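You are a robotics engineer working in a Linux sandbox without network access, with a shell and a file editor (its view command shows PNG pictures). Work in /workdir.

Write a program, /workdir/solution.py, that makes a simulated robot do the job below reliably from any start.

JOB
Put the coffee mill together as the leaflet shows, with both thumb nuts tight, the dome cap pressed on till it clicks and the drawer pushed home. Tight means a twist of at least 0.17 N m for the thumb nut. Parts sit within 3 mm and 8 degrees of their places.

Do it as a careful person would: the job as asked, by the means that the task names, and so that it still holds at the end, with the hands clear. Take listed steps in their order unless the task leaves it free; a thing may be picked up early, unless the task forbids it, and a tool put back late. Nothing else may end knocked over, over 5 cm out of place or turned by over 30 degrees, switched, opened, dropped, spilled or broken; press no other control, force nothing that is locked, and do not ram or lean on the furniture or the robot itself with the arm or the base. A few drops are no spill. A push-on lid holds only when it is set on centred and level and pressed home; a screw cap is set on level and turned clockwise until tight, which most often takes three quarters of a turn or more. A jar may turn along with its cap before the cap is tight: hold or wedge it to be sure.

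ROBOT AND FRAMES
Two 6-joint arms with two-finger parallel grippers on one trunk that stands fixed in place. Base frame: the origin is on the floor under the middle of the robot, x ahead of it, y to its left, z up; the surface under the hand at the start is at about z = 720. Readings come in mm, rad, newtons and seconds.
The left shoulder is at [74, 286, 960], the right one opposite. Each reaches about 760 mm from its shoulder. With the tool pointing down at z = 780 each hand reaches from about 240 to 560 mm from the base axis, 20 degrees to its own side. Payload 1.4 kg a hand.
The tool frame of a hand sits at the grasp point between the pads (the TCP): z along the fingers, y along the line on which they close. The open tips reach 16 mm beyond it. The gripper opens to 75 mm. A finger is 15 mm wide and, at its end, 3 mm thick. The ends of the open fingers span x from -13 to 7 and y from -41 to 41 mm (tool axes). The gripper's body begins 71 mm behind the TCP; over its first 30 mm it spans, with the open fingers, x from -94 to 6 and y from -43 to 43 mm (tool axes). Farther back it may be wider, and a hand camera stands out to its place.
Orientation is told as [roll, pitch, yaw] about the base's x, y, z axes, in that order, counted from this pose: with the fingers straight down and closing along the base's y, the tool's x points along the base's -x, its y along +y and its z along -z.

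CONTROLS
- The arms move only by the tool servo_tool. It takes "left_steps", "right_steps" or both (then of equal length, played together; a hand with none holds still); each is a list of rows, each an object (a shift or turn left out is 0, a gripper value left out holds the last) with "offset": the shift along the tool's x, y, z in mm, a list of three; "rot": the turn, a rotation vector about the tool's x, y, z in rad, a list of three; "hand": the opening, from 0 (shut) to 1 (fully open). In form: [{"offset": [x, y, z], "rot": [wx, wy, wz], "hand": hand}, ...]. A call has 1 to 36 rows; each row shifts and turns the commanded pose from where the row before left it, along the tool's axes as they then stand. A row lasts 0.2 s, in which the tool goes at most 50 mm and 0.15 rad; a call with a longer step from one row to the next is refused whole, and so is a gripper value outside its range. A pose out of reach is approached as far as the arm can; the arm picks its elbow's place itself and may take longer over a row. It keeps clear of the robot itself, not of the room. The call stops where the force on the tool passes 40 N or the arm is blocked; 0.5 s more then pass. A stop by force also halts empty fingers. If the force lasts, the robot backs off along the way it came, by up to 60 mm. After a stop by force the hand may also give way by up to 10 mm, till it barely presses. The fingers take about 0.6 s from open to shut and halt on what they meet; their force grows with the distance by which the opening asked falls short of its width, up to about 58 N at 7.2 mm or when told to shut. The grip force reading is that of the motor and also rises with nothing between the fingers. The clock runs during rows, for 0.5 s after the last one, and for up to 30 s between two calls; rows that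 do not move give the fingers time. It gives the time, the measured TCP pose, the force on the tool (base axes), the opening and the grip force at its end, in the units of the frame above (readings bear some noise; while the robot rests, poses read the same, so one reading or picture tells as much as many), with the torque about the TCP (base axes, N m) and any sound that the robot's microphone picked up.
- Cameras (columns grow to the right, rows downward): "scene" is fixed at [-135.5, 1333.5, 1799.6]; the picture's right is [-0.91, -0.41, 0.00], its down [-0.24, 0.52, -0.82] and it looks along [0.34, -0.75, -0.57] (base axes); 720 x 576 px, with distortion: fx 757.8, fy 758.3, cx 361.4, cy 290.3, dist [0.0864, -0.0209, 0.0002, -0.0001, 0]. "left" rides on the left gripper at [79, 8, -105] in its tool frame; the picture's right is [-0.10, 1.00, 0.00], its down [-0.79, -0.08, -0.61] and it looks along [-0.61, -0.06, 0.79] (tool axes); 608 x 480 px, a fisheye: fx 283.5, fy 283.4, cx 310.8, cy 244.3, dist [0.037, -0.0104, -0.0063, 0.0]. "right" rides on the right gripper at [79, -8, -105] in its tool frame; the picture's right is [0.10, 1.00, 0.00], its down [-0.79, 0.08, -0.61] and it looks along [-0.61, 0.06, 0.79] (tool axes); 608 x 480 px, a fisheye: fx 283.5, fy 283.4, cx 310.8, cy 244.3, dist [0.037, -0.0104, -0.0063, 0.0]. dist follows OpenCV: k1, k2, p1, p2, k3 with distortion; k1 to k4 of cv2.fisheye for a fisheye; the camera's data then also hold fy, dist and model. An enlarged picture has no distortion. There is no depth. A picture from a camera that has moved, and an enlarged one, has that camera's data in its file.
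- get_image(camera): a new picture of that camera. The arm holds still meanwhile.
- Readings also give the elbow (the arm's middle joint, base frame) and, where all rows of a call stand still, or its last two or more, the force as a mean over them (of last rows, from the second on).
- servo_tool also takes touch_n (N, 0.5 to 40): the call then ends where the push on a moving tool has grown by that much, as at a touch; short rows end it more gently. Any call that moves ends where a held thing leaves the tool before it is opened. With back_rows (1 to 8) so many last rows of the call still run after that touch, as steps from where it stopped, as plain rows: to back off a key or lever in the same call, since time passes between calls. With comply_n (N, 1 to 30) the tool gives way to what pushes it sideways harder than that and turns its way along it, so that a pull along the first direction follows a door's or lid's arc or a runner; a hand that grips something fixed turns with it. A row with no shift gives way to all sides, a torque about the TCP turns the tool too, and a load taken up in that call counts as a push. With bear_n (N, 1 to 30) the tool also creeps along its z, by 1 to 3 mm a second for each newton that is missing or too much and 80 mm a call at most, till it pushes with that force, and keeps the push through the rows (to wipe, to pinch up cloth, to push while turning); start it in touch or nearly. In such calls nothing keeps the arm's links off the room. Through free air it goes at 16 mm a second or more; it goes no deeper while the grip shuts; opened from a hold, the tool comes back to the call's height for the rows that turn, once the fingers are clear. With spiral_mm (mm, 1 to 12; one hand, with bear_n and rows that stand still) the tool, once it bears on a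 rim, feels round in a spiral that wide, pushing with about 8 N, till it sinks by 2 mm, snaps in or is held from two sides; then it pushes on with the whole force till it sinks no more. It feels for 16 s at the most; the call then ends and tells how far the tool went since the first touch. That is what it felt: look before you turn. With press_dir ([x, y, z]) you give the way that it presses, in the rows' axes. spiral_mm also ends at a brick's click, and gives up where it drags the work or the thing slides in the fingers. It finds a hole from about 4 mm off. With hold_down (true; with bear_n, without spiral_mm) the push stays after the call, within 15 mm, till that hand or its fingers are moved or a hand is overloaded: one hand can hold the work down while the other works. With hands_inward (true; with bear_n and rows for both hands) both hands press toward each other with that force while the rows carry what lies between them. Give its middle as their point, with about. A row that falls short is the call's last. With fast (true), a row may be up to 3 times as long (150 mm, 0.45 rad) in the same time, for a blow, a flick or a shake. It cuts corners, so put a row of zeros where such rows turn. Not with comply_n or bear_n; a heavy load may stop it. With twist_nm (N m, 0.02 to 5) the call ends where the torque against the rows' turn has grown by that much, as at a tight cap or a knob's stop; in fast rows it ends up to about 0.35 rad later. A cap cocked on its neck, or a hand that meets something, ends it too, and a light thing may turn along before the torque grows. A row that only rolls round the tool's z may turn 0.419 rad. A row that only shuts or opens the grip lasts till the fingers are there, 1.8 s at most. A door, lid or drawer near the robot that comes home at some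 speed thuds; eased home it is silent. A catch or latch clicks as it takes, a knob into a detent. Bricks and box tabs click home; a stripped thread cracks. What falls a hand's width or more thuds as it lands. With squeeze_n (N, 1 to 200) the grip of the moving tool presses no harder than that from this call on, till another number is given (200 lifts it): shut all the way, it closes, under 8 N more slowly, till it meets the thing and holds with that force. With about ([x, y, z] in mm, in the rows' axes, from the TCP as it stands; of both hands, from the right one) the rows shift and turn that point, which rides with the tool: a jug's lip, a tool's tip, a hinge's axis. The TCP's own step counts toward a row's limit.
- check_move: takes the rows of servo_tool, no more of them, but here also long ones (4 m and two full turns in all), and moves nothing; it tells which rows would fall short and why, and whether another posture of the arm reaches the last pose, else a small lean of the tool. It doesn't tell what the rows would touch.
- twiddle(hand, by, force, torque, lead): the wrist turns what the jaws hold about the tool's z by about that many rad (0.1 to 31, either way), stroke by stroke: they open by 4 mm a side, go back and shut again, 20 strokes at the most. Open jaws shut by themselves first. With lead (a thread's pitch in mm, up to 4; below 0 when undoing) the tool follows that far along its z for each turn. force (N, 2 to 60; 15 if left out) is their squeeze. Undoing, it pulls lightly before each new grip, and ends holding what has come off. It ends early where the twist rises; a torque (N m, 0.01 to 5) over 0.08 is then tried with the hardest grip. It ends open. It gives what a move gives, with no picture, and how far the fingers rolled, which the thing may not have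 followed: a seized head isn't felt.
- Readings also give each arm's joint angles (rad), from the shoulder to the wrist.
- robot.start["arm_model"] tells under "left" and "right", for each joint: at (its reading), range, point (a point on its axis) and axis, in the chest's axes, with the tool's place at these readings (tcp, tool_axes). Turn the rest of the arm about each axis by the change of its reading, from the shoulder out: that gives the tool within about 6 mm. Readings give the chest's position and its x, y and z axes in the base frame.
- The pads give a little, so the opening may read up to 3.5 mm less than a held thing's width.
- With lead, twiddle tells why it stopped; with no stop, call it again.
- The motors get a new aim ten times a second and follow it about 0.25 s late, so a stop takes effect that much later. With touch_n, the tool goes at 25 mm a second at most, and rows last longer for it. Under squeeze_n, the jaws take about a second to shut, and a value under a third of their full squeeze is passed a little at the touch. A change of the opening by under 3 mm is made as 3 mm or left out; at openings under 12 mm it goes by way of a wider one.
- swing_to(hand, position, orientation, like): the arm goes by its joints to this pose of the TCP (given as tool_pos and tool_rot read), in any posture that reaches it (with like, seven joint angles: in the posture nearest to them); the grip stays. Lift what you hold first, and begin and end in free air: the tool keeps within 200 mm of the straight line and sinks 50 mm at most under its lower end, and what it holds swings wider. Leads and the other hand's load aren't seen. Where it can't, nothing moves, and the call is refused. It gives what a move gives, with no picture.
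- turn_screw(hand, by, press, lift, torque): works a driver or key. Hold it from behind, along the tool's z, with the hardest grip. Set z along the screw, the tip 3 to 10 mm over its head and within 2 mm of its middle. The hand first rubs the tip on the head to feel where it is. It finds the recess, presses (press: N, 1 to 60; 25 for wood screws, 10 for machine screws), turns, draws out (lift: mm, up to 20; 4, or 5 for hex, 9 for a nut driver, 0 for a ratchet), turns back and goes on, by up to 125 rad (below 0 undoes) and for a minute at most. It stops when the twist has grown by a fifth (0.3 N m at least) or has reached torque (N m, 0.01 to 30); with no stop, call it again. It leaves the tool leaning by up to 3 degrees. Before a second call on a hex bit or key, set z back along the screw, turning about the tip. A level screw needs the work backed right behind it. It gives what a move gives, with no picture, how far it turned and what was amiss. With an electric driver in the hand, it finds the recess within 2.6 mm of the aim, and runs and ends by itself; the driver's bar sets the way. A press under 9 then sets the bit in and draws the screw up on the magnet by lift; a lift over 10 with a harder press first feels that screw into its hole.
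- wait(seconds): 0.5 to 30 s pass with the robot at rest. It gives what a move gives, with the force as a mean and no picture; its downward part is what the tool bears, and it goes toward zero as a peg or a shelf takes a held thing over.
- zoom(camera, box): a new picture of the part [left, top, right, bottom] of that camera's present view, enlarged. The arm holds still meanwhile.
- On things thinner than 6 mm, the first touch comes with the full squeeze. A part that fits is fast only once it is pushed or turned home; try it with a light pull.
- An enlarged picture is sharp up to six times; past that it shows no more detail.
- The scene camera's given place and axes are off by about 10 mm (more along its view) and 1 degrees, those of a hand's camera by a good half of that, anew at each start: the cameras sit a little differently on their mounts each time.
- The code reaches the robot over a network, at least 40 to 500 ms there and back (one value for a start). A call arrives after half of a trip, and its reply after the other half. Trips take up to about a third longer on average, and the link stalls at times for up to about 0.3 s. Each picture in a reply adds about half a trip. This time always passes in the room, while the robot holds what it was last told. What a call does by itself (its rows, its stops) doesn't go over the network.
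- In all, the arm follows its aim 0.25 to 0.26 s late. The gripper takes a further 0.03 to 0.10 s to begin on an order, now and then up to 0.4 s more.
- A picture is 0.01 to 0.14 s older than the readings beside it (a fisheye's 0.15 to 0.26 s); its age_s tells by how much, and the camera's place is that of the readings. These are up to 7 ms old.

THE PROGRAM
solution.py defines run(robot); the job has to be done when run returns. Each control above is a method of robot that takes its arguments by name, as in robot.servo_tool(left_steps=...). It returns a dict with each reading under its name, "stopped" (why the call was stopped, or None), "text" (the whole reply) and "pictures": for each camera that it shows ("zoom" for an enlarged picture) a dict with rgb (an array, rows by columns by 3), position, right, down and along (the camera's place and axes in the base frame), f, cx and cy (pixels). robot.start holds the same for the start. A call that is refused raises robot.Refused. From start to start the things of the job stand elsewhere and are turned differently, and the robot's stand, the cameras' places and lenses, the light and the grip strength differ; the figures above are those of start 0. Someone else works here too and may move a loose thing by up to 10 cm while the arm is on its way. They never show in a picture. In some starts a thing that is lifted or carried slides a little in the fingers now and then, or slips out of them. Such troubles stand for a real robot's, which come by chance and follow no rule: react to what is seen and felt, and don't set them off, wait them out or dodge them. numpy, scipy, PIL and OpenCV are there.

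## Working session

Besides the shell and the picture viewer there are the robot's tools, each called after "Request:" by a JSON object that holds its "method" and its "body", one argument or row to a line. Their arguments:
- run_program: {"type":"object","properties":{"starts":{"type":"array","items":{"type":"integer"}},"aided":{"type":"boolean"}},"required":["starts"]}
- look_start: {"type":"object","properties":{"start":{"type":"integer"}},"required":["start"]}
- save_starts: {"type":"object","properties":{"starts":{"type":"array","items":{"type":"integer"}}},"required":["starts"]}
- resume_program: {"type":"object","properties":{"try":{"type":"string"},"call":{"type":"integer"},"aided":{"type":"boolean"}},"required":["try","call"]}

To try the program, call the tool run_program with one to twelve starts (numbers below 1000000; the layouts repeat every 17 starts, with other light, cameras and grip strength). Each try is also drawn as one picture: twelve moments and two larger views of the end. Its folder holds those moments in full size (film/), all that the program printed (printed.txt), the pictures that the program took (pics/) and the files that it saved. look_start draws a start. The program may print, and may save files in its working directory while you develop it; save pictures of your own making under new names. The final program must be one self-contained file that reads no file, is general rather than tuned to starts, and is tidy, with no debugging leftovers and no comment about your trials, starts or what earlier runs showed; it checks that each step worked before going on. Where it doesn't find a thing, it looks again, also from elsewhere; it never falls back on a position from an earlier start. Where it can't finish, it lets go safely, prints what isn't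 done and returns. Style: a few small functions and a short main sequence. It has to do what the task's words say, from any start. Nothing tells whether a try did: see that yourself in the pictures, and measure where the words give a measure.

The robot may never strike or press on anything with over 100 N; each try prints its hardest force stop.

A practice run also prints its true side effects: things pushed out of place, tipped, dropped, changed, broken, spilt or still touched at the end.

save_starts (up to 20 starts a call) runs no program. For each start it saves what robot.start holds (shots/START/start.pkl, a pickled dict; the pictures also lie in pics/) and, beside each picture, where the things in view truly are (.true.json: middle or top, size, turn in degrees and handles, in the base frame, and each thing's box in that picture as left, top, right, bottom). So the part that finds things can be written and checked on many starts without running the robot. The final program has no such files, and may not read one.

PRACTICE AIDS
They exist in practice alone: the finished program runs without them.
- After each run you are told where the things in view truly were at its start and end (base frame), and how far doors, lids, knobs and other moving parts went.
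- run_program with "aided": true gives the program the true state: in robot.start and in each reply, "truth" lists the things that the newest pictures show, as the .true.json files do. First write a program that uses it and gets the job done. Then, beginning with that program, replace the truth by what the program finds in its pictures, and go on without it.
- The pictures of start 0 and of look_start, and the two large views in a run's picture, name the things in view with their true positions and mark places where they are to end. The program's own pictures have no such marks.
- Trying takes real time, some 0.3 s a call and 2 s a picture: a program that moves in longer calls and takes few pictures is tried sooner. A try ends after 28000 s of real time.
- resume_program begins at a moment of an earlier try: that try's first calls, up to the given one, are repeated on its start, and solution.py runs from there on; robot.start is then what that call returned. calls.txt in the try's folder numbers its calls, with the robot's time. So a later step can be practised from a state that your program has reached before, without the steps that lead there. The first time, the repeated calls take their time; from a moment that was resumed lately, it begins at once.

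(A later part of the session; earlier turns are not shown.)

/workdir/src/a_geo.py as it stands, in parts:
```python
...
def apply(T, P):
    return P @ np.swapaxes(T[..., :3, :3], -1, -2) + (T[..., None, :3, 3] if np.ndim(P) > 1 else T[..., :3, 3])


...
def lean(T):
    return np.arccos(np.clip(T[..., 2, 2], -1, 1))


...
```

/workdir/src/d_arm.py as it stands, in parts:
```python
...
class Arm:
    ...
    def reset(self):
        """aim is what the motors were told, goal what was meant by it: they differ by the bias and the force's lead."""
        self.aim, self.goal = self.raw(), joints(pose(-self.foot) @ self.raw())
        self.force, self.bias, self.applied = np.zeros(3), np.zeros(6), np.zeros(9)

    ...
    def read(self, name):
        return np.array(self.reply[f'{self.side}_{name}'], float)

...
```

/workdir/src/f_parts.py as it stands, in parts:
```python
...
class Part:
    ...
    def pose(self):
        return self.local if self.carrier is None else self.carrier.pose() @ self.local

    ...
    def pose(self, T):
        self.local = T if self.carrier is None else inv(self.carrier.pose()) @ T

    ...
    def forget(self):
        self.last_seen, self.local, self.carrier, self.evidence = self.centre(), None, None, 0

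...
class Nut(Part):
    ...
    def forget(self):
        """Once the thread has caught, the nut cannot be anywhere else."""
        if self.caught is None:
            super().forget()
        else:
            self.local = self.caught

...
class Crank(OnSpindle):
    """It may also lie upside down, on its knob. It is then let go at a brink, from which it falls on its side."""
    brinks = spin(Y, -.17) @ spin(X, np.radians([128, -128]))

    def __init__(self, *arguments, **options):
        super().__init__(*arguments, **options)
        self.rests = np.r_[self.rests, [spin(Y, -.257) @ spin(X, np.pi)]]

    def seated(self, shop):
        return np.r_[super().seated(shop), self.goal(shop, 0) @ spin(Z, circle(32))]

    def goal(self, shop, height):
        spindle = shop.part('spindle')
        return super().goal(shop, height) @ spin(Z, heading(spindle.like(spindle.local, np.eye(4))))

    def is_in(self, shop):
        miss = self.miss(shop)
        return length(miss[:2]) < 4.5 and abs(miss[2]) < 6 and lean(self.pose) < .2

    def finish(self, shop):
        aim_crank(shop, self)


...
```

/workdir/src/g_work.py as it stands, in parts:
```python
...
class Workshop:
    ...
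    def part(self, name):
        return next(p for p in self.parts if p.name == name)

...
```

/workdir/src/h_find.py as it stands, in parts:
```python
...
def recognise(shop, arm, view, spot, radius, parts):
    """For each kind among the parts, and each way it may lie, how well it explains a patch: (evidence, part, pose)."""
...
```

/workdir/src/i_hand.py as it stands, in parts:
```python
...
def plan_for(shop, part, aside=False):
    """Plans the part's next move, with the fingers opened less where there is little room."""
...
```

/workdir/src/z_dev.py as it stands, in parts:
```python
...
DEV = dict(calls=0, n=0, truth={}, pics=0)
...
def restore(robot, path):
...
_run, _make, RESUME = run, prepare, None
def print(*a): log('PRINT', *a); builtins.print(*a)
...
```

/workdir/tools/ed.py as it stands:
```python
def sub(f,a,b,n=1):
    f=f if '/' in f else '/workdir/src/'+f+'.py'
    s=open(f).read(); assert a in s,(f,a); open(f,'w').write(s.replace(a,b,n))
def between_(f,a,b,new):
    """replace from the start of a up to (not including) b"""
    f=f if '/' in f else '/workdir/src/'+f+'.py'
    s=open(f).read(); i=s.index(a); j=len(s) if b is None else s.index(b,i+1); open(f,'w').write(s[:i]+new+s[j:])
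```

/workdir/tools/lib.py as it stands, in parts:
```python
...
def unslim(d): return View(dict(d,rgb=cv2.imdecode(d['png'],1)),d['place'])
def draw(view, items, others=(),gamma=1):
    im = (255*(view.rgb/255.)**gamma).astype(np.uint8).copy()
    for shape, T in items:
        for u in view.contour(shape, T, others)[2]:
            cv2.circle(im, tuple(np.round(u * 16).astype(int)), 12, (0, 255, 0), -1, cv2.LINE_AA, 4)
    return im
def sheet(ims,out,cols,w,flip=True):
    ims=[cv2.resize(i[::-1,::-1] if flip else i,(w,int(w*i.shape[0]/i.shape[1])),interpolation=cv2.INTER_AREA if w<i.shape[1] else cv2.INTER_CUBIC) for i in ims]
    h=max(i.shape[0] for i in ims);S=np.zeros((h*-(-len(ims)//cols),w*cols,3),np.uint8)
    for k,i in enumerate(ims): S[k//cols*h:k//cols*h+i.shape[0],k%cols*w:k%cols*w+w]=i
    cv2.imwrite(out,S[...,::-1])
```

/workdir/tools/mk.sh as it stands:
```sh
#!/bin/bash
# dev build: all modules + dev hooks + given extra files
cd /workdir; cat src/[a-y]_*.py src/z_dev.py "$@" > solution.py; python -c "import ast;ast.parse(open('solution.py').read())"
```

```bash
cd /workdir && export OMP_NUM_THREADS=1 && sed -i 's/spin(Y, -.17) @ spin(X, np.radians/spin(Y, -.15) @ spin(X, np.radians/; s/spin(Y, -.257)/spin(Y, -.25)/' src/f_parts.py && cat > /tmp/t1.py <<'E'
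exec(open('/workdir/tools/lib.py').read())
shop=restore(None,'runs/034_start50/cp_7collar.pkl')
c=shop.part('crank')
for name,R in [('rest%d'%k,r) for k,r in enumerate(c.rests)]+[('brink%d'%k,r) for k,r in enumerate(c.brinks)]:
    P=apply(R,c.points); a=c.points[:,0]<12; b=c.points[:,0]>58
    print(name,'lean',round(lean(R)*57.3),'hub low',P[a,2].min().round(1),'knob low',P[b,2].min().round(1))
c.forget()
ims=[]
for f in ['s184','s360','s373']:
    d=pickle.load(open(f'runs/034_start50/{f}_spot.pkl','rb')); v=unslim(d['view']); arm=shop.arms[0]
    arm.pose=lambda: d['hand']
    r=recognise(shop,arm,v,d['spot'],d['radius'],[c]); print(f,d['spot'],d['radius'],[(round(e,1),round(lean(T)*57.3)) for e,p,T in r])
    ims.append(draw(v,[(c.shape,r[0][2])]))
    if f=='s184': T0=r[0][2]
    del arm.pose
sheet(ims,'/tmp/a.png',3,480)
c.pose=T0
t=time.time();p=plan_for(shop,c);print('plan',p.cost,p.arm and p.arm.side,time.time()-t)
if p.arm:
    G=c.grasps[p.grasp];print('G',G[:3,3],'w',c.widths[p.grasp],'pick tilt',180-lean(c.pose@G)*57.3,'place tilt',180-lean(p.place@G)*57.3,'place lean',lean(p.place)*57.3,p.place[:3,3])
E
python /tmp/t1.py 2>&1 | head -c 3000
```

```text
rest0 lean 0 hub low 0.0 knob low 0.1
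rest1 lean 80 hub low -8.8 knob low -8.3
rest2 lean 80 hub low -8.8 knob low -8.3
rest3 lean 166 hub low -12.8 knob low -13.9
brink0 lean 128 hub low -14.9 knob low -15.1
brink1 lean 128 hub low -14.9 knob low -15.1
|crank 8 0.73|crank 90 0.47|crank 88 0.37|crank 165 0.84s184 [-218.  -256.   -80.3] 53.85174560546875 [(np.float64(6.9), 165), (np.float64(4.8), 8), (np.float64(-0.0), 90), (np.float64(-0.0), 88)]
|crank 13 0.68|crank 81 0.29|crank 83 0.38|crank 165 0.79s360 [-217.  -257.   -80.3] 51.24460983276367 [(np.float64(6.5), 165), (np.float64(0.0), 13), (np.float64(-0.0), 81), (np.float64(-0.0), 83)]
|crank 10 0.57|crank 74 0.48|crank 74 0.46|crank 166 0.79s373 [-220.  -257.   -80.3] 49.769569396972656 [(np.float64(6.3), 166), (np.float64(0.0), 10), (np.float64(-0.0), 74), (np.float64(-0.0), 74)]
plan 57.196303783466654 right 95.7264289855957
G [77.42  4.42 11.7 ] w 24 pick tilt 27.513558039070773 place tilt 26.54593831895312 place lean 134.43984952505227 [-166.9   186.85  -63.32]
```

View /tmp/a.png

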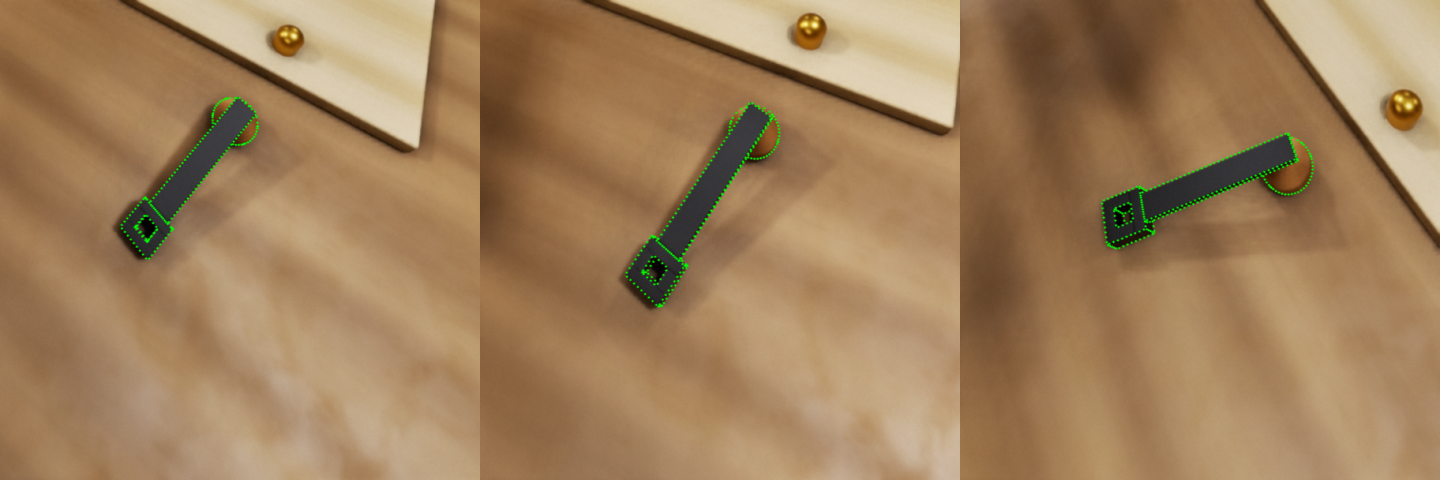

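```bash
cd /workdir && grep -n -v -e creep -e '^|' runs/034_start50/log.txt | grep -A16 'CHECKPOINT 7collar' | cut -c1-220 | head -c 3500; n=$(grep 'CHECKPOINT crank_held' runs/034_start50/log.txt | head -1 | awk '{print $3}'); sed -n "$((n-1)),$((n+12))p" runs/034_start50/calls.txt | cut -c1-200
```

```text
604:CHECKPOINT 7collar 935 pics 188 t 1785.9 cpu 161.33
605:PLAN crank right cost 6.71 G [-4.7  0.  17.1] tilt 17.99 w 18 place [-231.7 -141.8  -85.3]
607: d176 crank 0.89 at [-239.  -246.9  -83.5] lean 0 yaw 35 moved [ 0.4  0.3 -1.8 -0.3 -0.2 -0.4]
609: d177 crank 0.79 at [-239.7 -246.   -83.7] lean 0 yaw 35 moved [-0.7  0.9 -0.2  0.1  0.2  0.2]
610:   off [ 0.4  0.1  1.7  0.2 -0.2 -0.2]
611:   gap 17.3
613: d178 crank 0.84 at [-240.6 -243.9  -59. ] lean 0 yaw 34 moved [ 1.8  1.5 -1.5  0.4 -0.6 -0.5]
614:   set down [-44.4 -50.6 -56.  -62.9 -65.1 -67. ] [ 1.   1.6 -2.1  0.3 -0.1  0.2]
616: d179 crank 0.87 at [-239.2 -138.6  -83.6] lean 1 yaw -48 moved [-0.9  1.  -0.3 -1.1 -0.3 -0.1]
617:PLAN crank right cost 5.57 G [76.6 -6.2 26.7] tilt 35.99 w 24 place None
619: d180 crank 0.74 at [-239.2 -138.6  -83.6] lean 1 yaw -48 moved [-0.  -0.  -0.1  0.4  1.6 -0.3]
621: d181 crank 0.76 at [-239.3 -138.6  -83.9] lean 1 yaw -48 moved [-0.1 -0.  -0.3  0.4 -0.4  0.1]
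622:   off [ 0.6 -0.1  0.7 -0.6  0.3 -0.2]
623:   gap 22.6
625: d182 crank 0.80 at [-241.  -139.3  -58.2] lean 2 yaw -48 moved [ 0.1  0.8 -0.1  0.2  0.3  0.6]
626:CHECKPOINT crank_held 977 pics 195 t 1867.1 cpu 177.05
627:   #978 right servo_tool F[-0.4 -0.6  0. ] M[0.0, 0.0, -0.01] gap 0.0 :: stopped in row 7 (right hand): the held thing left the tool; the commanded pose is now the measured one
976 1867.1 s wait
977 1867.5 s zoom
978 1870.5 s servo_tool
979 1871.7 s swing_to
980 1874.7 s servo_tool
981 1876.1 s wait
982 1876.4 s get_image
983 1877.3 s zoom
984 1880.6 s swing_to
985 1884.5 s servo_tool
986 1885.9 s wait
987 1886.3 s zoom
988 1887.8 s swing_to
989 1891.3 s servo_tool
```

```bash
cd /workdir && cat > /tmp/m.py <<'E'
RESUME='/workdir/runs/034_start50/cp_7collar.pkl'
_p2=prepare
def prepare(shop):
    _p2(shop)
    for a in shop.arms: a.reset()
    c=shop.part('crank'); c.forget()
E
tools/mk.sh /tmp/m.py
```

```text
(no output)
```

Request:
{"method": "resume_program", "body": {
  "try": "034_start50",
  "call": 979
}}

```text
start 50: the program ran to its end; ended at 1872 s after 0 calls; force stops 0; side effects: none; picture: runs/035_start50/film.png
truly, at the start (base frame, mm): brass bush middle [394.0, 57.0, 725.0], turned 53.0 degrees; ring burr middle [516.0, -314.0, 746.0], turned -73.0 degrees; burr spindle middle [454.0, -114.0, 777.0], turned 81.0 degrees; bean hopper middle [515.0, 198.0, 758.0], turned -90.0 degrees; notched collar middle [370.0, -293.0, 724.0], turned 116.0 degrees; mill crank middle [386.0, -190.0, 735.0], turned 36.0 degrees; grounds drawer middle [423.0, 359.0, 751.0], turned -110.0 degrees; thumb nut middle [501.0, -173.0, 739.0], turned 18.0 degrees; thumb nut middle [559.0, -159.0, 739.0], turned -164.0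 degrees; dome cap middle [607.0, -57.0, 740.0], turned 64.0 degrees; coffee mill case middle [585.0, 35.0, 777.0], turned -90.0 degrees; mill board middle [550.0, 35.0, 726.0], turned -90.0 degrees
truly, at the end (base frame, mm): brass bush middle [588.0, 35.0, 793.0], turned 6.0 degrees; ring burr middle [587.0, 35.0, 802.0], turned -90.0 degrees; burr spindle middle [588.0, 35.0, 843.0], turned 85.0 degrees; bean hopper middle [588.0, 35.0, 832.0], turned -90.0 degrees; notched collar middle [588.0, 35.0, 863.0], turned 90.0 degrees; mill crank middle [367.0, -221.0, 728.0], turned -15.0 degrees; grounds drawer middle [568.0, 34.0, 762.0], turned -89.0 degrees; thumb nut middle [533.0, 88.0, 816.0], turned 3.0 degrees; thumb nut middle [642.0, -19.0, 816.0], turned -136.0 degrees; dome cap middle [463.0, -242.0, 740.0], turned 70.0 degrees; mill board middle [551.0, 35.0, 726.0], turned -90.0 degrees; coffee mill case middle [588.0, 35.0, 777.0], turned -89.0 degrees; teal gym shorts middle [659.0, -474.0, 754.0], its own corners (two of the hem, then the upper outer ends) [[613.0, -464.0, 721.0], [622.0, -593.0, 721.0], [726.0, -593.0, 725.0], [752.0, -444.0, 722.0]], the middle of its top edge [679.0, -550.0, 721.0], 18% lying open
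CRASH KeyError: 'right'
```

```bash
cd /workdir && cat runs/035_start50/log.txt | head -c 2000; cat /tmp/m.py
```

```text
Traceback (most recent call last):
  File "solution.py", line 1965, in run
    try: (main if 'main' in globals() else _run)(robot)
         ~~~~~~~~~~~~~~~~~~~~~~~~~~~~~~~~~~~~~~~^^^^^^^
  File "solution.py", line 1893, in run
    shop = Workshop(robot)
  File "solution.py", line 986, in __init__
    self.arms = [Arm(robot, 'right'), Arm(robot, 'left')]
                 ~~~^^^^^^^^^^^^^^^^
  File "solution.py", line 418, in __init__
    picture = robot.start['pictures'][side]
              ~~~~~~~~~~~~~~~~~~~~~~~^^^^^^
KeyError: 'right'

PRINT CRASH KeyError: 'right'
END wall 0.0 calls 0 pics 0 t None cpu 2.19
RESUME='/workdir/runs/034_start50/cp_7collar.pkl'
_p2=prepare
def prepare(shop):
    _p2(shop)
    for a in shop.arms: a.reset()
    c=shop.part('crank'); c.forget()
```

```bash
cd /workdir && python - <<'E'
exec(open('tools/ed.py').read())
sub('z_dev','''def prepare(shop):
    if RESUME: shop.__dict__.update(restore(shop.arms[0].robot, RESUME).__dict__)
    else: _make(shop)
def run(robot):
''','''def prepare(shop):
    if RESUME: shop.__dict__.update(restore(DEV['robot'], RESUME).__dict__)
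    else: _make(shop)
def run(robot):
    DEV['robot'] = robot
    if RESUME:
        class robot: start = pickle.load(open('/workdir/shots/0/start.pkl', 'rb'))
''')
E
tools/mk.sh /tmp/m.py
```

```text
(no output)
```

Request:
{"method": "resume_program", "body": {
  "try": "034_start50",
  "call": 979
}}

```text
start 50: the program ran to its end; ended at 2530 s after 358 calls; force stops 0; side effects: none; picture: runs/036_start50/film.png
truly, at the start (base frame, mm): brass bush middle [394.0, 57.0, 725.0], turned 53.0 degrees; ring burr middle [516.0, -314.0, 746.0], turned -73.0 degrees; burr spindle middle [454.0, -114.0, 777.0], turned 81.0 degrees; bean hopper middle [515.0, 198.0, 758.0], turned -90.0 degrees; notched collar middle [370.0, -293.0, 724.0], turned 116.0 degrees; mill crank middle [386.0, -190.0, 735.0], turned 36.0 degrees; grounds drawer middle [423.0, 359.0, 751.0], turned -110.0 degrees; thumb nut middle [501.0, -173.0, 739.0], turned 18.0 degrees; thumb nut middle [559.0, -159.0, 739.0], turned -164.0 degrees; dome cap middle [607.0, -57.0, 740.0], turned 64.0 degrees; coffee mill case middle [585.0, 35.0, 777.0], turned -90.0 degrees; mill board middle [550.0, 35.0, 726.0], turned -90.0 degrees
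truly, at the end (base frame, mm): ring burr middle [587.0, 34.0, 802.0], turned -90.0 degrees; burr spindle middle [587.0, 35.0, 843.0], turned 92.0 degrees; bean hopper middle [588.0, 35.0, 832.0], turned -90.0 degrees; notched collar middle [587.0, 35.0, 864.0], turned 91.0 degrees; mill crank middle [588.0, -4.0, 881.0], turned -89.0 degrees; grounds drawer middle [568.0, 33.0, 762.0], turned -90.0 degrees; thumb nut middle [534.0, 88.0, 816.0], turned 3.0 degrees; thumb nut middle [642.0, -19.0, 816.0], turned -136.0 degrees; dome cap middle [587.0, 34.0, 889.0], turned 36.0 degrees; teal gym shorts middle [659.0, -474.0, 754.0], its own corners (two of the hem, then the upper outer ends) [[613.0, -464.0, 721.0], [622.0, -593.0, 721.0], [726.0, -593.0, 725.0], [752.0, -444.0, 722.0]], the middle of its top edge [679.0, -550.0, 721.0], 18% lying open
The coffee mill is put together.
```

```bash
cd /workdir && grep -v -e creep -e '^|' runs/036_start50/log.txt | grep -e PLAN -e PRINT -e 'set down' -e CHECK -e '#' -e 'spot' -e 'crank off' | cut -c1-200 | head -c 5000
```

```text
 d2 spot [-218. -255.] r 53 -> crank  cpu 2.71
PLAN crank right cost 56.86 G [78.2  5.2 12.4] tilt 138.0 w 24 place [-167.7  185.   -70.2]
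   set down [-35.5 -41.6 -48.8 -55.7 -56.1] [ 2.8  7.   5.5  1.8 -0.8 -0.1]
PLAN crank left cost 12.31 G [ 0.   8.5 21.2] tilt 47.99 w 18 place [-120.8  260.4  -72. ]
   set down [-28.7 -35.1 -40.7 -45.8 -49.6 -50.3] [ 1.2 -2.1 -1.4 -1.   0.1 -0. ]
PLAN crank left cost 7.01 G [-0.  -6.6 22.7] tilt 41.99 w 18 place None
CHECKPOINT crank_held 1030 pics 15 t 2063.7 cpu 94.22
CHECKPOINT crank_in 1148 pics 39 t 2275.8 cpu 101.76
   crank off 5.96 lean 4.54
   crank off 0.72 lean 6.22
CHECKPOINT 8crank 1175 pics 45 t 2314.8 cpu 104.34
PLAN cap right cost 6.15 G [-3.8 -6.6 21. ] tilt 47.99 w 16 place None
CHECKPOINT cap_held 1192 pics 48 t 2343.0 cpu 107.12
CHECKPOINT cap_on 1268 pics 66 t 2486.7 cpu 114.64
   #1271 right servo_tool F[-2.3 -1.5  4.5] M[0.05, -0.02, 0.07] gap 14.9 :: heard: snap
CHECKPOINT cap_in 1278 pics 68 t 2500.8 cpu 115.44
CHECKPOINT 9cap 1278 pics 68 t 2500.8 cpu 115.46
   crank off 0.16 lean 3.58
PRINT The coffee mill is put together.
```

```bash
cd /workdir && : > /tmp/m.py && tools/mk.sh /tmp/m.py && mkdir -p old/v8 && cp src/*.py old/v8/
```

```text
(no output)
```

Request:
{"method": "run_program", "body": {
  "starts": [52,69,86,103,51,53,54,55,57,58,64,66]
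}}

```text
start 52: the program ran to its end; ended at 2720 s after 1909 calls; force stops 0; side effects: none; picture: runs/037_start52/film.png
truly, at the start (base frame, mm): brass bush middle [407.0, 49.0, 737.0], turned 86.0 degrees; ring burr middle [533.0, -280.0, 746.0], turned 29.0 degrees; burr spindle middle [352.0, -196.0, 765.0], turned 103.0 degrees; bean hopper middle [465.0, 198.0, 758.0], turned -90.0 degrees; notched collar middle [338.0, -281.0, 724.0], turned 56.0 degrees; mill crank middle [381.0, -101.0, 747.0], turned -29.0 degrees; grounds drawer middle [490.0, 433.0, 749.0], turned 53.0 degrees; thumb nut middle [560.0, -72.0, 739.0], turned 101.0 degrees; thumb nut middle [523.0, -117.0, 739.0], turned 30.0 degrees; dome cap middle [395.0, -211.0, 740.0], turned -56.0 degrees; coffee mill case middle [535.0, 35.0, 777.0], turned -90.0 degrees; mill board middle [500.0, 35.0, 726.0], turned -90.0 degrees
truly, at the end (base frame, mm): ring burr middle [539.0, 35.0, 802.0], turned 91.0 degrees; burr spindle middle [540.0, 36.0, 843.0], turned 92.0 degrees; bean hopper middle [540.0, 36.0, 832.0], turned -90.0 degrees; notched collar middle [540.0, 36.0, 864.0], turned 29.0 degrees; mill crank middle [541.0, -4.0, 882.0], turned -89.0 degrees; grounds drawer middle [520.0, 34.0, 762.0], turned -89.0 degrees; thumb nut middle [485.0, 89.0, 816.0], turned -46.0 degrees; thumb nut middle [595.0, -17.0, 816.0], turned -13.0 degrees; dome cap middle [540.0, 35.0, 889.0], turned -102.0 degrees; teal gym shorts middle [609.0, -474.0, 754.0], its own corners (two of the hem, then the upper outer ends) [[563.0, -464.0, 721.0], [572.0, -593.0, 721.0], [676.0, -593.0, 725.0], [702.0, -444.0, 722.0]], the middle of its top edge [629.0, -550.0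, 721.0], 18% lying open
Trying again: the drawer is not where it was.
Trying again: the case is not where it was.
Trying again: the nut is not down.
Trying again: the nut does not go in.
Trying again: the collar lies otherwise than it seemed.
Trying again: the hand does not get round the collar.
The coffee mill is put together.

start 69: the program ran to its end; ended at 2041 s after 1403 calls; force stops 1, the hardest at 40 N; side effects: none; picture: runs/037_start69/film.png
truly, at the start (base frame, mm): brass bush middle [407.0, 49.0, 737.0], turned 86.0 degrees; ring burr middle [533.0, -280.0, 746.0], turned 29.0 degrees; burr spindle middle [352.0, -196.0, 765.0], turned 103.0 degrees; bean hopper middle [465.0, 198.0, 758.0], turned -90.0 degrees; notched collar middle [338.0, -281.0, 724.0], turned 56.0 degrees; mill crank middle [381.0, -101.0, 747.0], turned -29.0 degrees; grounds drawer middle [490.0, 433.0, 749.0], turned 53.0 degrees; thumb nut middle [560.0, -72.0, 739.0], turned 101.0 degrees; thumb nut middle [523.0, -117.0, 739.0], turned 30.0 degrees; dome cap middle [395.0, -211.0, 740.0], turned -56.0 degrees; coffee mill case middle [535.0, 35.0, 777.0], turned -90.0 degrees; mill board middle [500.0, 35.0, 726.0], turned -90.0 degrees
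truly, at the end (base frame, mm): burr spindle middle [540.0, 34.0, 843.0], turned 91.0 degrees; bean hopper middle [539.0, 35.0, 832.0], turned -89.0 degrees; notched collar middle [539.0, 34.0, 864.0], turned 1.0 degrees; mill crank middle [540.0, -5.0, 881.0], turned -89.0 degrees; grounds drawer middle [520.0, 36.0, 762.0], turned -89.0 degrees; thumb nut middle [485.0, 87.0, 816.0], turned 30.0 degrees; thumb nut middle [595.0, -18.0, 816.0], turned -52.0 degrees; dome cap middle [539.0, 34.0, 889.0], turned -52.0 degrees; teal gym shorts middle [609.0, -474.0, 754.0], its own corners (two of the hem, then the upper outer ends) [[563.0, -464.0, 721.0], [572.0, -593.0, 721.0], [676.0, -593.0, 725.0], [702.0, -444.0, 722.0]], the middle of its top edge [629.0, -550.0, 721.0], 18% lying open
Trying again: the hand met something.
Trying again: the nut is not where it was.
The coffee mill is put together.

start 86: the program ran to its end; ended at 1709 s after 1006 calls; force stops 14, the hardest at 50 N; side effects: cm crank is still touched; picture: runs/037_start86/film.png
truly, at the start (base frame, mm): brass bush middle [407.0, 49.0, 737.0], turned 86.0 degrees; ring burr middle [533.0, -280.0, 746.0], turned 29.0 degrees; burr spindle middle [352.0, -196.0, 765.0], turned 103.0 degrees; bean hopper middle [465.0, 198.0, 758.0], turned -90.0 degrees; notched collar middle [338.0, -281.0, 724.0], turned 56.0 degrees; mill crank middle [381.0, -101.0, 747.0], turned -29.0 degrees; grounds drawer middle [490.0, 433.0, 749.0], turned 53.0 degrees; thumb nut middle [560.0, -72.0, 739.0], turned 101.0 degrees; thumb nut middle [523.0, -117.0, 739.0], turned 30.0 degrees; dome cap middle [395.0, -211.0, 740.0], turned -56.0 degrees; coffee mill case middle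 [535.0, 35.0, 777.0], turned -90.0 degrees; mill board middle [500.0, 35.0, 726.0], turned -90.0 degrees
truly, at the end (base frame, mm): ring burr middle [537.0, 36.0, 802.0], turned 91.0 degrees; burr spindle middle [538.0, 35.0, 843.0], turned 85.0 degrees; bean hopper middle [538.0, 35.0, 832.0], turned -89.0 degrees; notched collar middle [538.0, 35.0, 863.0], turned 0.0 degrees; mill crank middle [305.0, -431.0, 1021.0], turned 153.0 degrees; grounds drawer middle [518.0, 35.0, 762.0], turned -89.0 degrees; thumb nut middle [483.0, 88.0, 816.0], turned 66.0 degrees; thumb nut middle [592.0, -18.0, 816.0], turned 50.0 degrees; dome cap middle [396.0, -211.0, 740.0], turned -56.0 degrees; teal gym shorts middle [609.0, -474.0, 754.0], its own corners (two of the hem, then the upper outer ends) [[563.0, -464.0, 721.0], [572.0, -593.0, 721.0], [676.0, -593.0, 725.0], [702.0, -444.0, 722.0]], the middle of its top edge [629.0, -550.0, 721.0], 18% lying open
Trying again: the hand met something.
Trying again: the crank cannot be brought to its seat as it is held.
Trying again: the hand met something.
Trying again: the hand met something.
Trying again: the hand met something.
Trying again: the hand met something.
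Trying again: the hand met something.
Trying again: the hand met something.
Trying again: the hand met something.
Trying again: the hand met something.
Trying again: the hand met something.
Trying again: the hand met something.
Trying again: the hand met something.
Trying again: the hand met something.
While withdrawing: the hand met something.
Not done: crank, cap.

start 103: the program ran to its end; ended at 2189 s after 1375 calls; force stops 1, the hardest at 40 N; side effects: none; picture: runs/037_start103/film.png
truly, at the start (base frame, mm): brass bush middle [407.0, 49.0, 737.0], turned 86.0 degrees; ring burr middle [533.0, -280.0, 746.0], turned 29.0 degrees; burr spindle middle [352.0, -196.0, 765.0], turned 103.0 degrees; bean hopper middle [465.0, 198.0, 758.0], turned -90.0 degrees; notched collar middle [338.0, -281.0, 724.0], turned 56.0 degrees; mill crank middle [381.0, -101.0, 747.0], turned -29.0 degrees; grounds drawer middle [490.0, 433.0, 749.0], turned 53.0 degrees; thumb nut middle [560.0, -72.0, 739.0], turned 101.0 degrees; thumb nut middle [523.0, -117.0, 739.0], turned 30.0 degrees; dome cap middle [395.0, -211.0, 740.0], turned -56.0 degrees; coffee mill case middle [535.0, 35.0, 777.0], turned -90.0 degrees; mill board middle [500.0, 35.0, 726.0], turned -90.0 degrees
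truly, at the end (base frame, mm): burr spindle middle [543.0, 37.0, 843.0], turned 92.0 degrees; bean hopper middle [544.0, 37.0, 832.0], turned -87.0 degrees; notched collar middle [544.0, 36.0, 864.0], turned 4.0 degrees; mill crank middle [544.0, -3.0, 881.0], turned -89.0 degrees; grounds drawer middle [523.0, 37.0, 762.0], turned -87.0 degrees; thumb nut middle [486.0, 88.0, 816.0], turned 43.0 degrees; thumb nut middle [600.0, -14.0, 816.0], turned 4.0 degrees; teal gym shorts middle [609.0, -474.0, 754.0], its own corners (two of the hem, then the upper outer ends) [[563.0, -464.0, 721.0], [572.0, -593.0, 721.0], [676.0, -592.0, 725.0], [702.0, -444.0, 722.0]], the middle of its top edge [629.0, -550.0, 721.0], 18% lying open
Trying again: the hand met something.
The coffee mill is put together.

start 51: the program ran to its end; ended at 2514 s after 1365 calls; force stops 0; side effects: none; picture: runs/037_start51/film.png
truly, at the start (base frame, mm): brass bush middle [350.0, -19.0, 725.0], turned 41.0 degrees; ring burr middle [621.0, -308.0, 743.0], turned -40.0 degrees; burr spindle middle [305.0, -208.0, 737.0], turned -100.0 degrees; bean hopper middle [421.0, 147.0, 758.0], turned -101.0 degrees; notched collar middle [422.0, -378.0, 732.0], turned -152.0 degrees; mill crank middle [316.0, -240.0, 735.0], turned -77.0 degrees; grounds drawer middle [402.0, 364.0, 751.0], turned 22.0 degrees; thumb nut middle [543.0, -114.0, 739.0], turned -180.0 degrees; thumb nut middle [517.0, -252.0, 739.0], turned 61.0 degrees; dome cap middle [572.0, -164.0, 740.0], turned -60.0 degrees; coffee mill case middle [535.0, -15.0, 777.0], turned -90.0 degrees; mill board middle [500.0, -15.0, 726.0], turned -90.0 degrees
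truly, at the end (base frame, mm): burr spindle middle [539.0, -14.0, 843.0], turned -91.0 degrees; bean hopper middle [539.0, -14.0, 832.0], turned -90.0 degrees; notched collar middle [539.0, -14.0, 864.0], turned -180.0 degrees; mill crank middle [539.0, -53.0, 882.0], turned -91.0 degrees; grounds drawer middle [519.0, -16.0, 762.0], turned -90.0 degrees; thumb nut middle [484.0, 39.0, 816.0], turned 110.0 degrees; thumb nut middle [592.0, -69.0, 816.0], turned -15.0 degrees; dome cap middle [539.0, -14.0, 889.0], turned -87.0 degrees; teal gym shorts middle [609.0, -524.0, 754.0], its own corners (two of the hem, then the upper outer ends) [[563.0, -514.0, 721.0], [572.0, -643.0, 721.0], [676.0, -643.0, 725.0], [702.0, -494.0, 722.0]], the middle of its top edge [629.0, -600.0, 721.0], 18% lying open
Trying again: the collar is not where it was.
Trying again: the crank cannot be brought to its seat as it is held.
The coffee mill is put together.

start 53: the program ran to its end; ended at 2052 s after 1134 calls; force stops 0; side effects: none; picture: runs/037_start53/film.png
truly, at the start (base frame, mm): brass bush middle [434.0, -24.0, 737.0], turned -85.0 degrees; ring burr middle [475.0, -334.0, 742.0], turned -175.0 degrees; burr spindle middle [531.0, -160.0, 777.0], turned -127.0 degrees; bean hopper middle [465.0, 198.0, 758.0], turned -90.0 degrees; notched collar middle [388.0, -323.0, 733.0], turned 50.0 degrees; mill crank middle [439.0, -195.0, 747.0], turned 64.0 degrees; grounds drawer middle [513.0, 393.0, 754.0], turned 160.0 degrees; thumb nut middle [379.0, -173.0, 729.0], turned 170.0 degrees; thumb nut middle [545.0, -99.0, 739.0], turned 42.0 degrees; dome cap middle [547.0, -214.0, 740.0], turned -117.0 degrees; coffee mill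 case middle [535.0, 35.0, 777.0], turned -90.0 degrees; mill board middle [500.0, 35.0, 726.0], turned -90.0 degrees; teal gym shorts middle [609.0, -474.0, 754.0], its own corners (two of the hem, then the upper outer ends) [[563.0, -464.0, 721.0], [572.0, -593.0, 721.0], [676.0, -593.0, 725.0], [702.0, -444.0, 722.0]], the middle of its top edge [629.0, -550.0, 721.0], 18% lying open
truly, at the end (base frame, mm): ring burr middle [536.0, 35.0, 802.0], turned -90.0 degrees; burr spindle middle [538.0, 34.0, 843.0], turned -179.0 degrees; bean hopper middle [538.0, 34.0, 832.0], turned -90.0 degrees; notched collar middle [537.0, 34.0, 864.0], turned -178.0 degrees; mill crank middle [537.0, -5.0, 881.0], turned -90.0 degrees; grounds drawer middle [518.0, 34.0, 762.0], turned -90.0 degrees; thumb nut middle [483.0, 89.0, 816.0], turned 155.0 degrees; thumb nut middle [592.0, -18.0, 816.0], turned 52.0 degrees; dome cap middle [537.0, 34.0, 889.0], turned -178.0 degrees; teal gym shorts middle [609.0, -474.0, 754.0], its own corners (two of the hem, then the upper outer ends) [[563.0, -464.0, 721.0], [572.0, -593.0, 721.0], [676.0, -593.0, 725.0], [702.0, -444.0, 722.0]], the middle of its top edge [629.0, -550.0, 721.0], 18% lying open
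Trying again: the drawer is not where it was.
The coffee mill is put together.

start 54: the program ran to its end; ended at 2070 s after 1223 calls; force stops 0; side effects: none; picture: runs/037_start54/film.png
truly, at the start (base frame, mm): brass bush middle [441.0, -89.0, 737.0], turned -54.0 degrees; ring burr middle [570.0, -383.0, 742.0], turned -18.0 degrees; burr spindle middle [550.0, -149.0, 777.0], turned -99.0 degrees; bean hopper middle [515.0, 148.0, 758.0], turned -90.0 degrees; notched collar middle [460.0, -446.0, 724.0], turned -7.0 degrees; mill crank middle [422.0, -237.0, 732.0], turned -87.0 degrees; grounds drawer middle [467.0, 376.0, 749.0], turned 155.0 degrees; thumb nut middle [500.0, -271.0, 739.0], turned 4.0 degrees; thumb nut middle [386.0, -191.0, 727.0], turned -59.0 degrees; dome cap middle [479.0, -198.0, 740.0], turned 102.0 degrees; coffee mill case middle [585.0, -15.0, 777.0], turned -90.0 degrees; mill board middle [550.0, -15.0, 726.0], turned -90.0 degrees
truly, at the end (base frame, mm): ring burr middle [587.0, -15.0, 802.0], turned 90.0 degrees; burr spindle middle [588.0, -15.0, 843.0], turned -90.0 degrees; bean hopper middle [589.0, -14.0, 832.0], turned -90.0 degrees; notched collar middle [588.0, -15.0, 864.0], turned -30.0 degrees; mill crank middle [588.0, -53.0, 882.0], turned -90.0 degrees; grounds drawer middle [568.0, -17.0, 762.0], turned -90.0 degrees; thumb nut middle [533.0, 39.0, 816.0], turned -25.0 degrees; thumb nut middle [642.0, -69.0, 816.0], turned -15.0 degrees; dome cap middle [588.0, -15.0, 889.0], turned -169.0 degrees; teal gym shorts middle [659.0, -524.0, 754.0], its own corners (two of the hem, then the upper outer ends) [[613.0, -514.0, 721.0], [622.0, -643.0, 721.0], [726.0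, -643.0, 725.0], [752.0, -494.0, 722.0]], the middle of its top edge [679.0, -600.0, 721.0], 18% lying open
The coffee mill is put together.

start 55: the program ran to its end; ended at 3102 s after 1622 calls; force stops 0; side effects: none; picture: runs/037_start55/film.png
truly, at the start (base frame, mm): brass bush middle [396.0, -42.0, 737.0], turned -170.0 degrees; ring burr middle [598.0, -329.0, 746.0], turned 125.0 degrees; burr spindle middle [407.0, -252.0, 777.0], turned -62.0 degrees; bean hopper middle [465.0, 148.0, 758.0], turned -90.0 degrees; notched collar middle [414.0, -446.0, 724.0], turned -27.0 degrees; mill crank middle [371.0, -186.0, 744.0], turned 26.0 degrees; grounds drawer middle [367.0, 333.0, 750.0], turned -75.0 degrees; thumb nut middle [340.0, -271.0, 727.0], turned 33.0 degrees; thumb nut middle [536.0, -147.0, 739.0], turned -152.0 degrees; dome cap middle [472.0, -267.0, 740.0], turned -90.0 degrees; coffee mill case middle [535.0, -15.0, 777.0], turned -90.0 degrees; mill board middle [500.0, -15.0, 726.0], turned -90.0 degrees
truly, at the end (base frame, mm): ring burr middle [537.0, -14.0, 802.0], turned -180.0 degrees; burr spindle middle [537.0, -15.0, 843.0], turned -90.0 degrees; bean hopper middle [537.0, -14.0, 832.0], turned -89.0 degrees; notched collar middle [537.0, -15.0, 864.0], turned -59.0 degrees; mill crank middle [536.0, -54.0, 881.0], turned -91.0 degrees; grounds drawer middle [518.0, -13.0, 762.0], turned -90.0 degrees; thumb nut middle [483.0, 39.0, 816.0], turned -30.0 degrees; thumb nut middle [592.0, -68.0, 816.0], turned -94.0 degrees; dome cap middle [536.0, -16.0, 889.0], turned -158.0 degrees; teal gym shorts middle [609.0, -524.0, 754.0], its own corners (two of the hem, then the upper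 outer ends) [[563.0, -514.0, 721.0], [572.0, -643.0, 721.0], [676.0, -643.0, 725.0], [702.0, -494.0, 722.0]], the middle of its top edge [629.0, -600.0, 721.0], 18% lying open
Trying again: the nut does not go in.
Trying again: the nut does not go in.
The coffee mill is put together.

start 57: the program ran to its end; ended at 3203 s after 1479 calls; force stops 0; side effects: none; picture: runs/037_start57/film.png
truly, at the start (base frame, mm): brass bush middle [337.0, 61.0, 725.0], turned 132.0 degrees; ring burr middle [569.0, -314.0, 746.0], turned 98.0 degrees; burr spindle middle [491.0, -73.0, 777.0], turned 116.0 degrees; bean hopper middle [465.0, 198.0, 758.0], turned -90.0 degrees; notched collar middle [314.0, -256.0, 724.0], turned 124.0 degrees; mill crank middle [498.0, -242.0, 747.0], turned -15.0 degrees; grounds drawer middle [476.0, 403.0, 752.0], turned -170.0 degrees; thumb nut middle [326.0, -188.0, 727.0], turned -69.0 degrees; thumb nut middle [518.0, -150.0, 739.0], turned -16.0 degrees; dome cap middle [574.0, -155.0, 740.0], turned -107.0 degrees; coffee mill case middle [535.0, 35.0, 777.0], turned -90.0 degrees; mill board middle [500.0, 35.0, 726.0], turned -90.0 degrees; teal gym shorts middle [609.0, -474.0, 754.0], its own corners (two of the hem, then the upper outer ends) [[563.0, -464.0, 721.0], [572.0, -593.0, 721.0], [676.0, -593.0, 725.0], [702.0, -444.0, 722.0]], the middle of its top edge [629.0, -550.0, 721.0], 18% lying open
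truly, at the end (base frame, mm): burr spindle middle [541.0, 35.0, 843.0], turned -176.0 degrees; bean hopper middle [541.0, 36.0, 832.0], turned -89.0 degrees; notched collar middle [314.0, -256.0, 724.0], turned 124.0 degrees; mill crank middle [500.0, -241.0, 747.0], turned -15.0 degrees; grounds drawer middle [520.0, 35.0, 762.0], turned -89.0 degrees; thumb nut middle [485.0, 89.0, 816.0], turned -131.0 degrees; thumb nut middle [594.0, -18.0, 816.0], turned 177.0 degrees; dome cap middle [576.0, -155.0, 740.0], turned -106.0 degrees; coffee mill case middle [540.0, 35.0, 777.0], turned -89.0 degrees; mill board middle [502.0, 35.0, 726.0], turned -90.0 degrees; coffee mill leaflet middle [777.0, 211.0, 853.0], turned -80.0 degrees; teal gym shorts middle [609.0, -474.0, 754.0], its own corners (two of the hem, then the upper outer ends) [[563.0, -464.0, 721.0], [572.0, -593.0, 721.0], [676.0, -593.0, 725.0], [702.0, -444.0, 722.0]], the middle of its top edge [629.0, -550.0, 721.0], 18% lying open
Trying again: the drawer does not go in.
Trying again: the hand met something.
Trying again: the nut does not go in.
Trying again: the nut does not go in.
Trying again: the nut is not down.
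CRASH RuntimeError: dev cutoff

start 58: the program ran to its end; ended at 1424 s after 933 calls; force stops 0; side effects: none; picture: runs/037_start58/film.png
truly, at the start (base frame, mm): brass bush middle [320.0, 27.0, 725.0], turned 24.0 degrees; ring burr middle [563.0, -377.0, 744.0], turned -57.0 degrees; burr spindle middle [484.0, -203.0, 777.0], turned 127.0 degrees; bean hopper middle [465.0, 148.0, 758.0], turned -90.0 degrees; notched collar middle [427.0, -428.0, 724.0], turned 172.0 degrees; mill crank middle [402.0, -218.0, 747.0], turned -141.0 degrees; grounds drawer middle [483.0, 325.0, 754.0], turned -54.0 degrees; thumb nut middle [483.0, -131.0, 739.0], turned -105.0 degrees; thumb nut middle [550.0, -186.0, 739.0], turned 99.0 degrees; dome cap middle [567.0, -265.0, 740.0], turned -122.0 degrees; coffee mill case middle [535.0, -15.0, 777.0], turned -90.0 degrees; mill board middle [500.0, -15.0, 726.0], turned -90.0 degrees
truly, at the end (base frame, mm): ring burr middle [535.0, -16.0, 802.0], turned 0.0 degrees; burr spindle middle [536.0, -16.0, 843.0], turned 91.0 degrees; bean hopper middle [536.0, -15.0, 832.0], turned -89.0 degrees; notched collar middle [536.0, -16.0, 864.0], turned 151.0 degrees; mill crank middle [536.0, -55.0, 882.0], turned -89.0 degrees; grounds drawer middle [517.0, -16.0, 762.0], turned -90.0 degrees; thumb nut middle [482.0, 39.0, 816.0], turned -178.0 degrees; thumb nut middle [590.0, -69.0, 816.0], turned 109.0 degrees; dome cap middle [536.0, -16.0, 889.0], turned -138.0 degrees; teal gym shorts middle [608.0, -524.0, 752.0], its own corners (two of the hem, then the upper outer ends) [[563.0, -514.0, 721.0], [572.0, -644.0, 721.0], [677.0, -642.0, 726.0], [702.0, -494.0, 722.0]], the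 middle of its top edge [629.0, -600.0, 721.0], 18% lying open
Trying again: the hand met something.
The coffee mill is put together.

start 64: the program ran to its end; ended at 2399 s after 1376 calls; force stops 0; side effects: none; picture: runs/037_start64/film.png
truly, at the start (base frame, mm): brass bush middle [403.0, -95.0, 737.0], turned 25.0 degrees; ring burr middle [609.0, -296.0, 746.0], turned -146.0 degrees; burr spindle middle [566.0, -206.0, 777.0], turned -173.0 degrees; bean hopper middle [465.0, 148.0, 758.0], turned -90.0 degrees; notched collar middle [275.0, -319.0, 724.0], turned 130.0 degrees; mill crank middle [372.0, -219.0, 737.0], turned -102.0 degrees; grounds drawer middle [427.0, 347.0, 753.0], turned 107.0 degrees; thumb nut middle [524.0, -285.0, 739.0], turned 172.0 degrees; dome cap middle [478.0, -207.0, 740.0], turned 97.0 degrees; coffee mill case middle [535.0, -15.0, 777.0], turned -90.0 degrees; mill board middle [500.0, -15.0, 726.0], turned -90.0 degrees; teal gym shorts middle [609.0, -524.0, 754.0], its own corners (two of the hem, then the upper outer ends) [[563.0, -514.0, 721.0], [572.0, -643.0, 721.0], [676.0, -643.0, 725.0], [702.0, -494.0, 722.0]], the middle of its top edge [629.0, -600.0, 721.0], 18% lying open
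truly, at the end (base frame, mm): burr spindle middle [537.0, -16.0, 843.0], turned -179.0 degrees; bean hopper middle [537.0, -15.0, 832.0], turned -90.0 degrees; notched collar middle [536.0, -16.0, 864.0], turned 60.0 degrees; mill crank middle [536.0, -55.0, 881.0], turned -90.0 degrees; grounds drawer middle [517.0, -14.0, 762.0], turned -90.0 degrees; thumb nut middle [591.0, -69.0, 816.0], turned 110.0 degrees; thumb nut middle [483.0, 39.0, 816.0], turned 163.0 degrees; dome cap middle [536.0, -16.0, 889.0], turned 13.0 degrees; teal gym shorts middle [609.0, -524.0, 753.0], its own corners (two of the hem, then the upper outer ends) [[563.0, -514.0, 721.0], [572.0, -643.0, 721.0], [676.0, -643.0, 725.0], [702.0, -494.0, 722.0]], the middle of its top edge [629.0, -600.0, 721.0], 18% lying open
Trying again: the bush is not where it was.
Trying again: the nut does not go in.
The coffee mill is put together.

start 66: the program ran to its end; ended at 1835 s after 1110 calls; force stops 0; side effects: none; picture: runs/037_start66/film.png
truly, at the start (base frame, mm): brass bush middle [389.0, 48.0, 725.0], turned -119.0 degrees; ring burr middle [609.0, -315.0, 746.0], turned 50.0 degrees; burr spindle middle [607.0, -187.0, 777.0], turned -123.0 degrees; bean hopper middle [430.0, 180.0, 757.0], turned 3.0 degrees; notched collar middle [361.0, -244.0, 724.0], turned 172.0 degrees; mill crank middle [465.0, -153.0, 747.0], turned 173.0 degrees; grounds drawer middle [515.0, 369.0, 754.0], turned 88.0 degrees; thumb nut middle [555.0, -211.0, 739.0], turned -67.0 degrees; thumb nut middle [379.0, -150.0, 727.0], turned -147.0 degrees; dome cap middle [412.0, -196.0, 728.0], turned -54.0 degrees; coffee mill case middle [585.0, 35.0, 777.0], turned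 -90.0 degrees; mill board middle [550.0, 35.0, 726.0], turned -90.0 degrees
truly, at the end (base frame, mm): ring burr middle [587.0, 34.0, 802.0], turned 90.0 degrees; burr spindle middle [588.0, 34.0, 843.0], turned -91.0 degrees; bean hopper middle [589.0, 34.0, 832.0], turned -89.0 degrees; notched collar middle [588.0, 34.0, 864.0], turned -149.0 degrees; mill crank middle [588.0, -5.0, 881.0], turned -91.0 degrees; grounds drawer middle [568.0, 34.0, 762.0], turned -89.0 degrees; thumb nut middle [533.0, 88.0, 816.0], turned -145.0 degrees; thumb nut middle [642.0, -19.0, 816.0], turned 155.0 degrees; dome cap middle [588.0, 33.0, 889.0], turned -26.0 degrees; teal gym shorts middle [659.0, -474.0, 754.0], its own corners (two of the hem, then the upper outer ends) [[613.0, -464.0, 721.0], [622.0, -593.0, 721.0], [726.0, -593.0, 725.0], [752.0, -444.0, 722.0]], the middle of its top edge [679.0, -550.0, 721.0], 18% lying open
Trying again: the nut is not where it was.
The coffee mill is put together.
```

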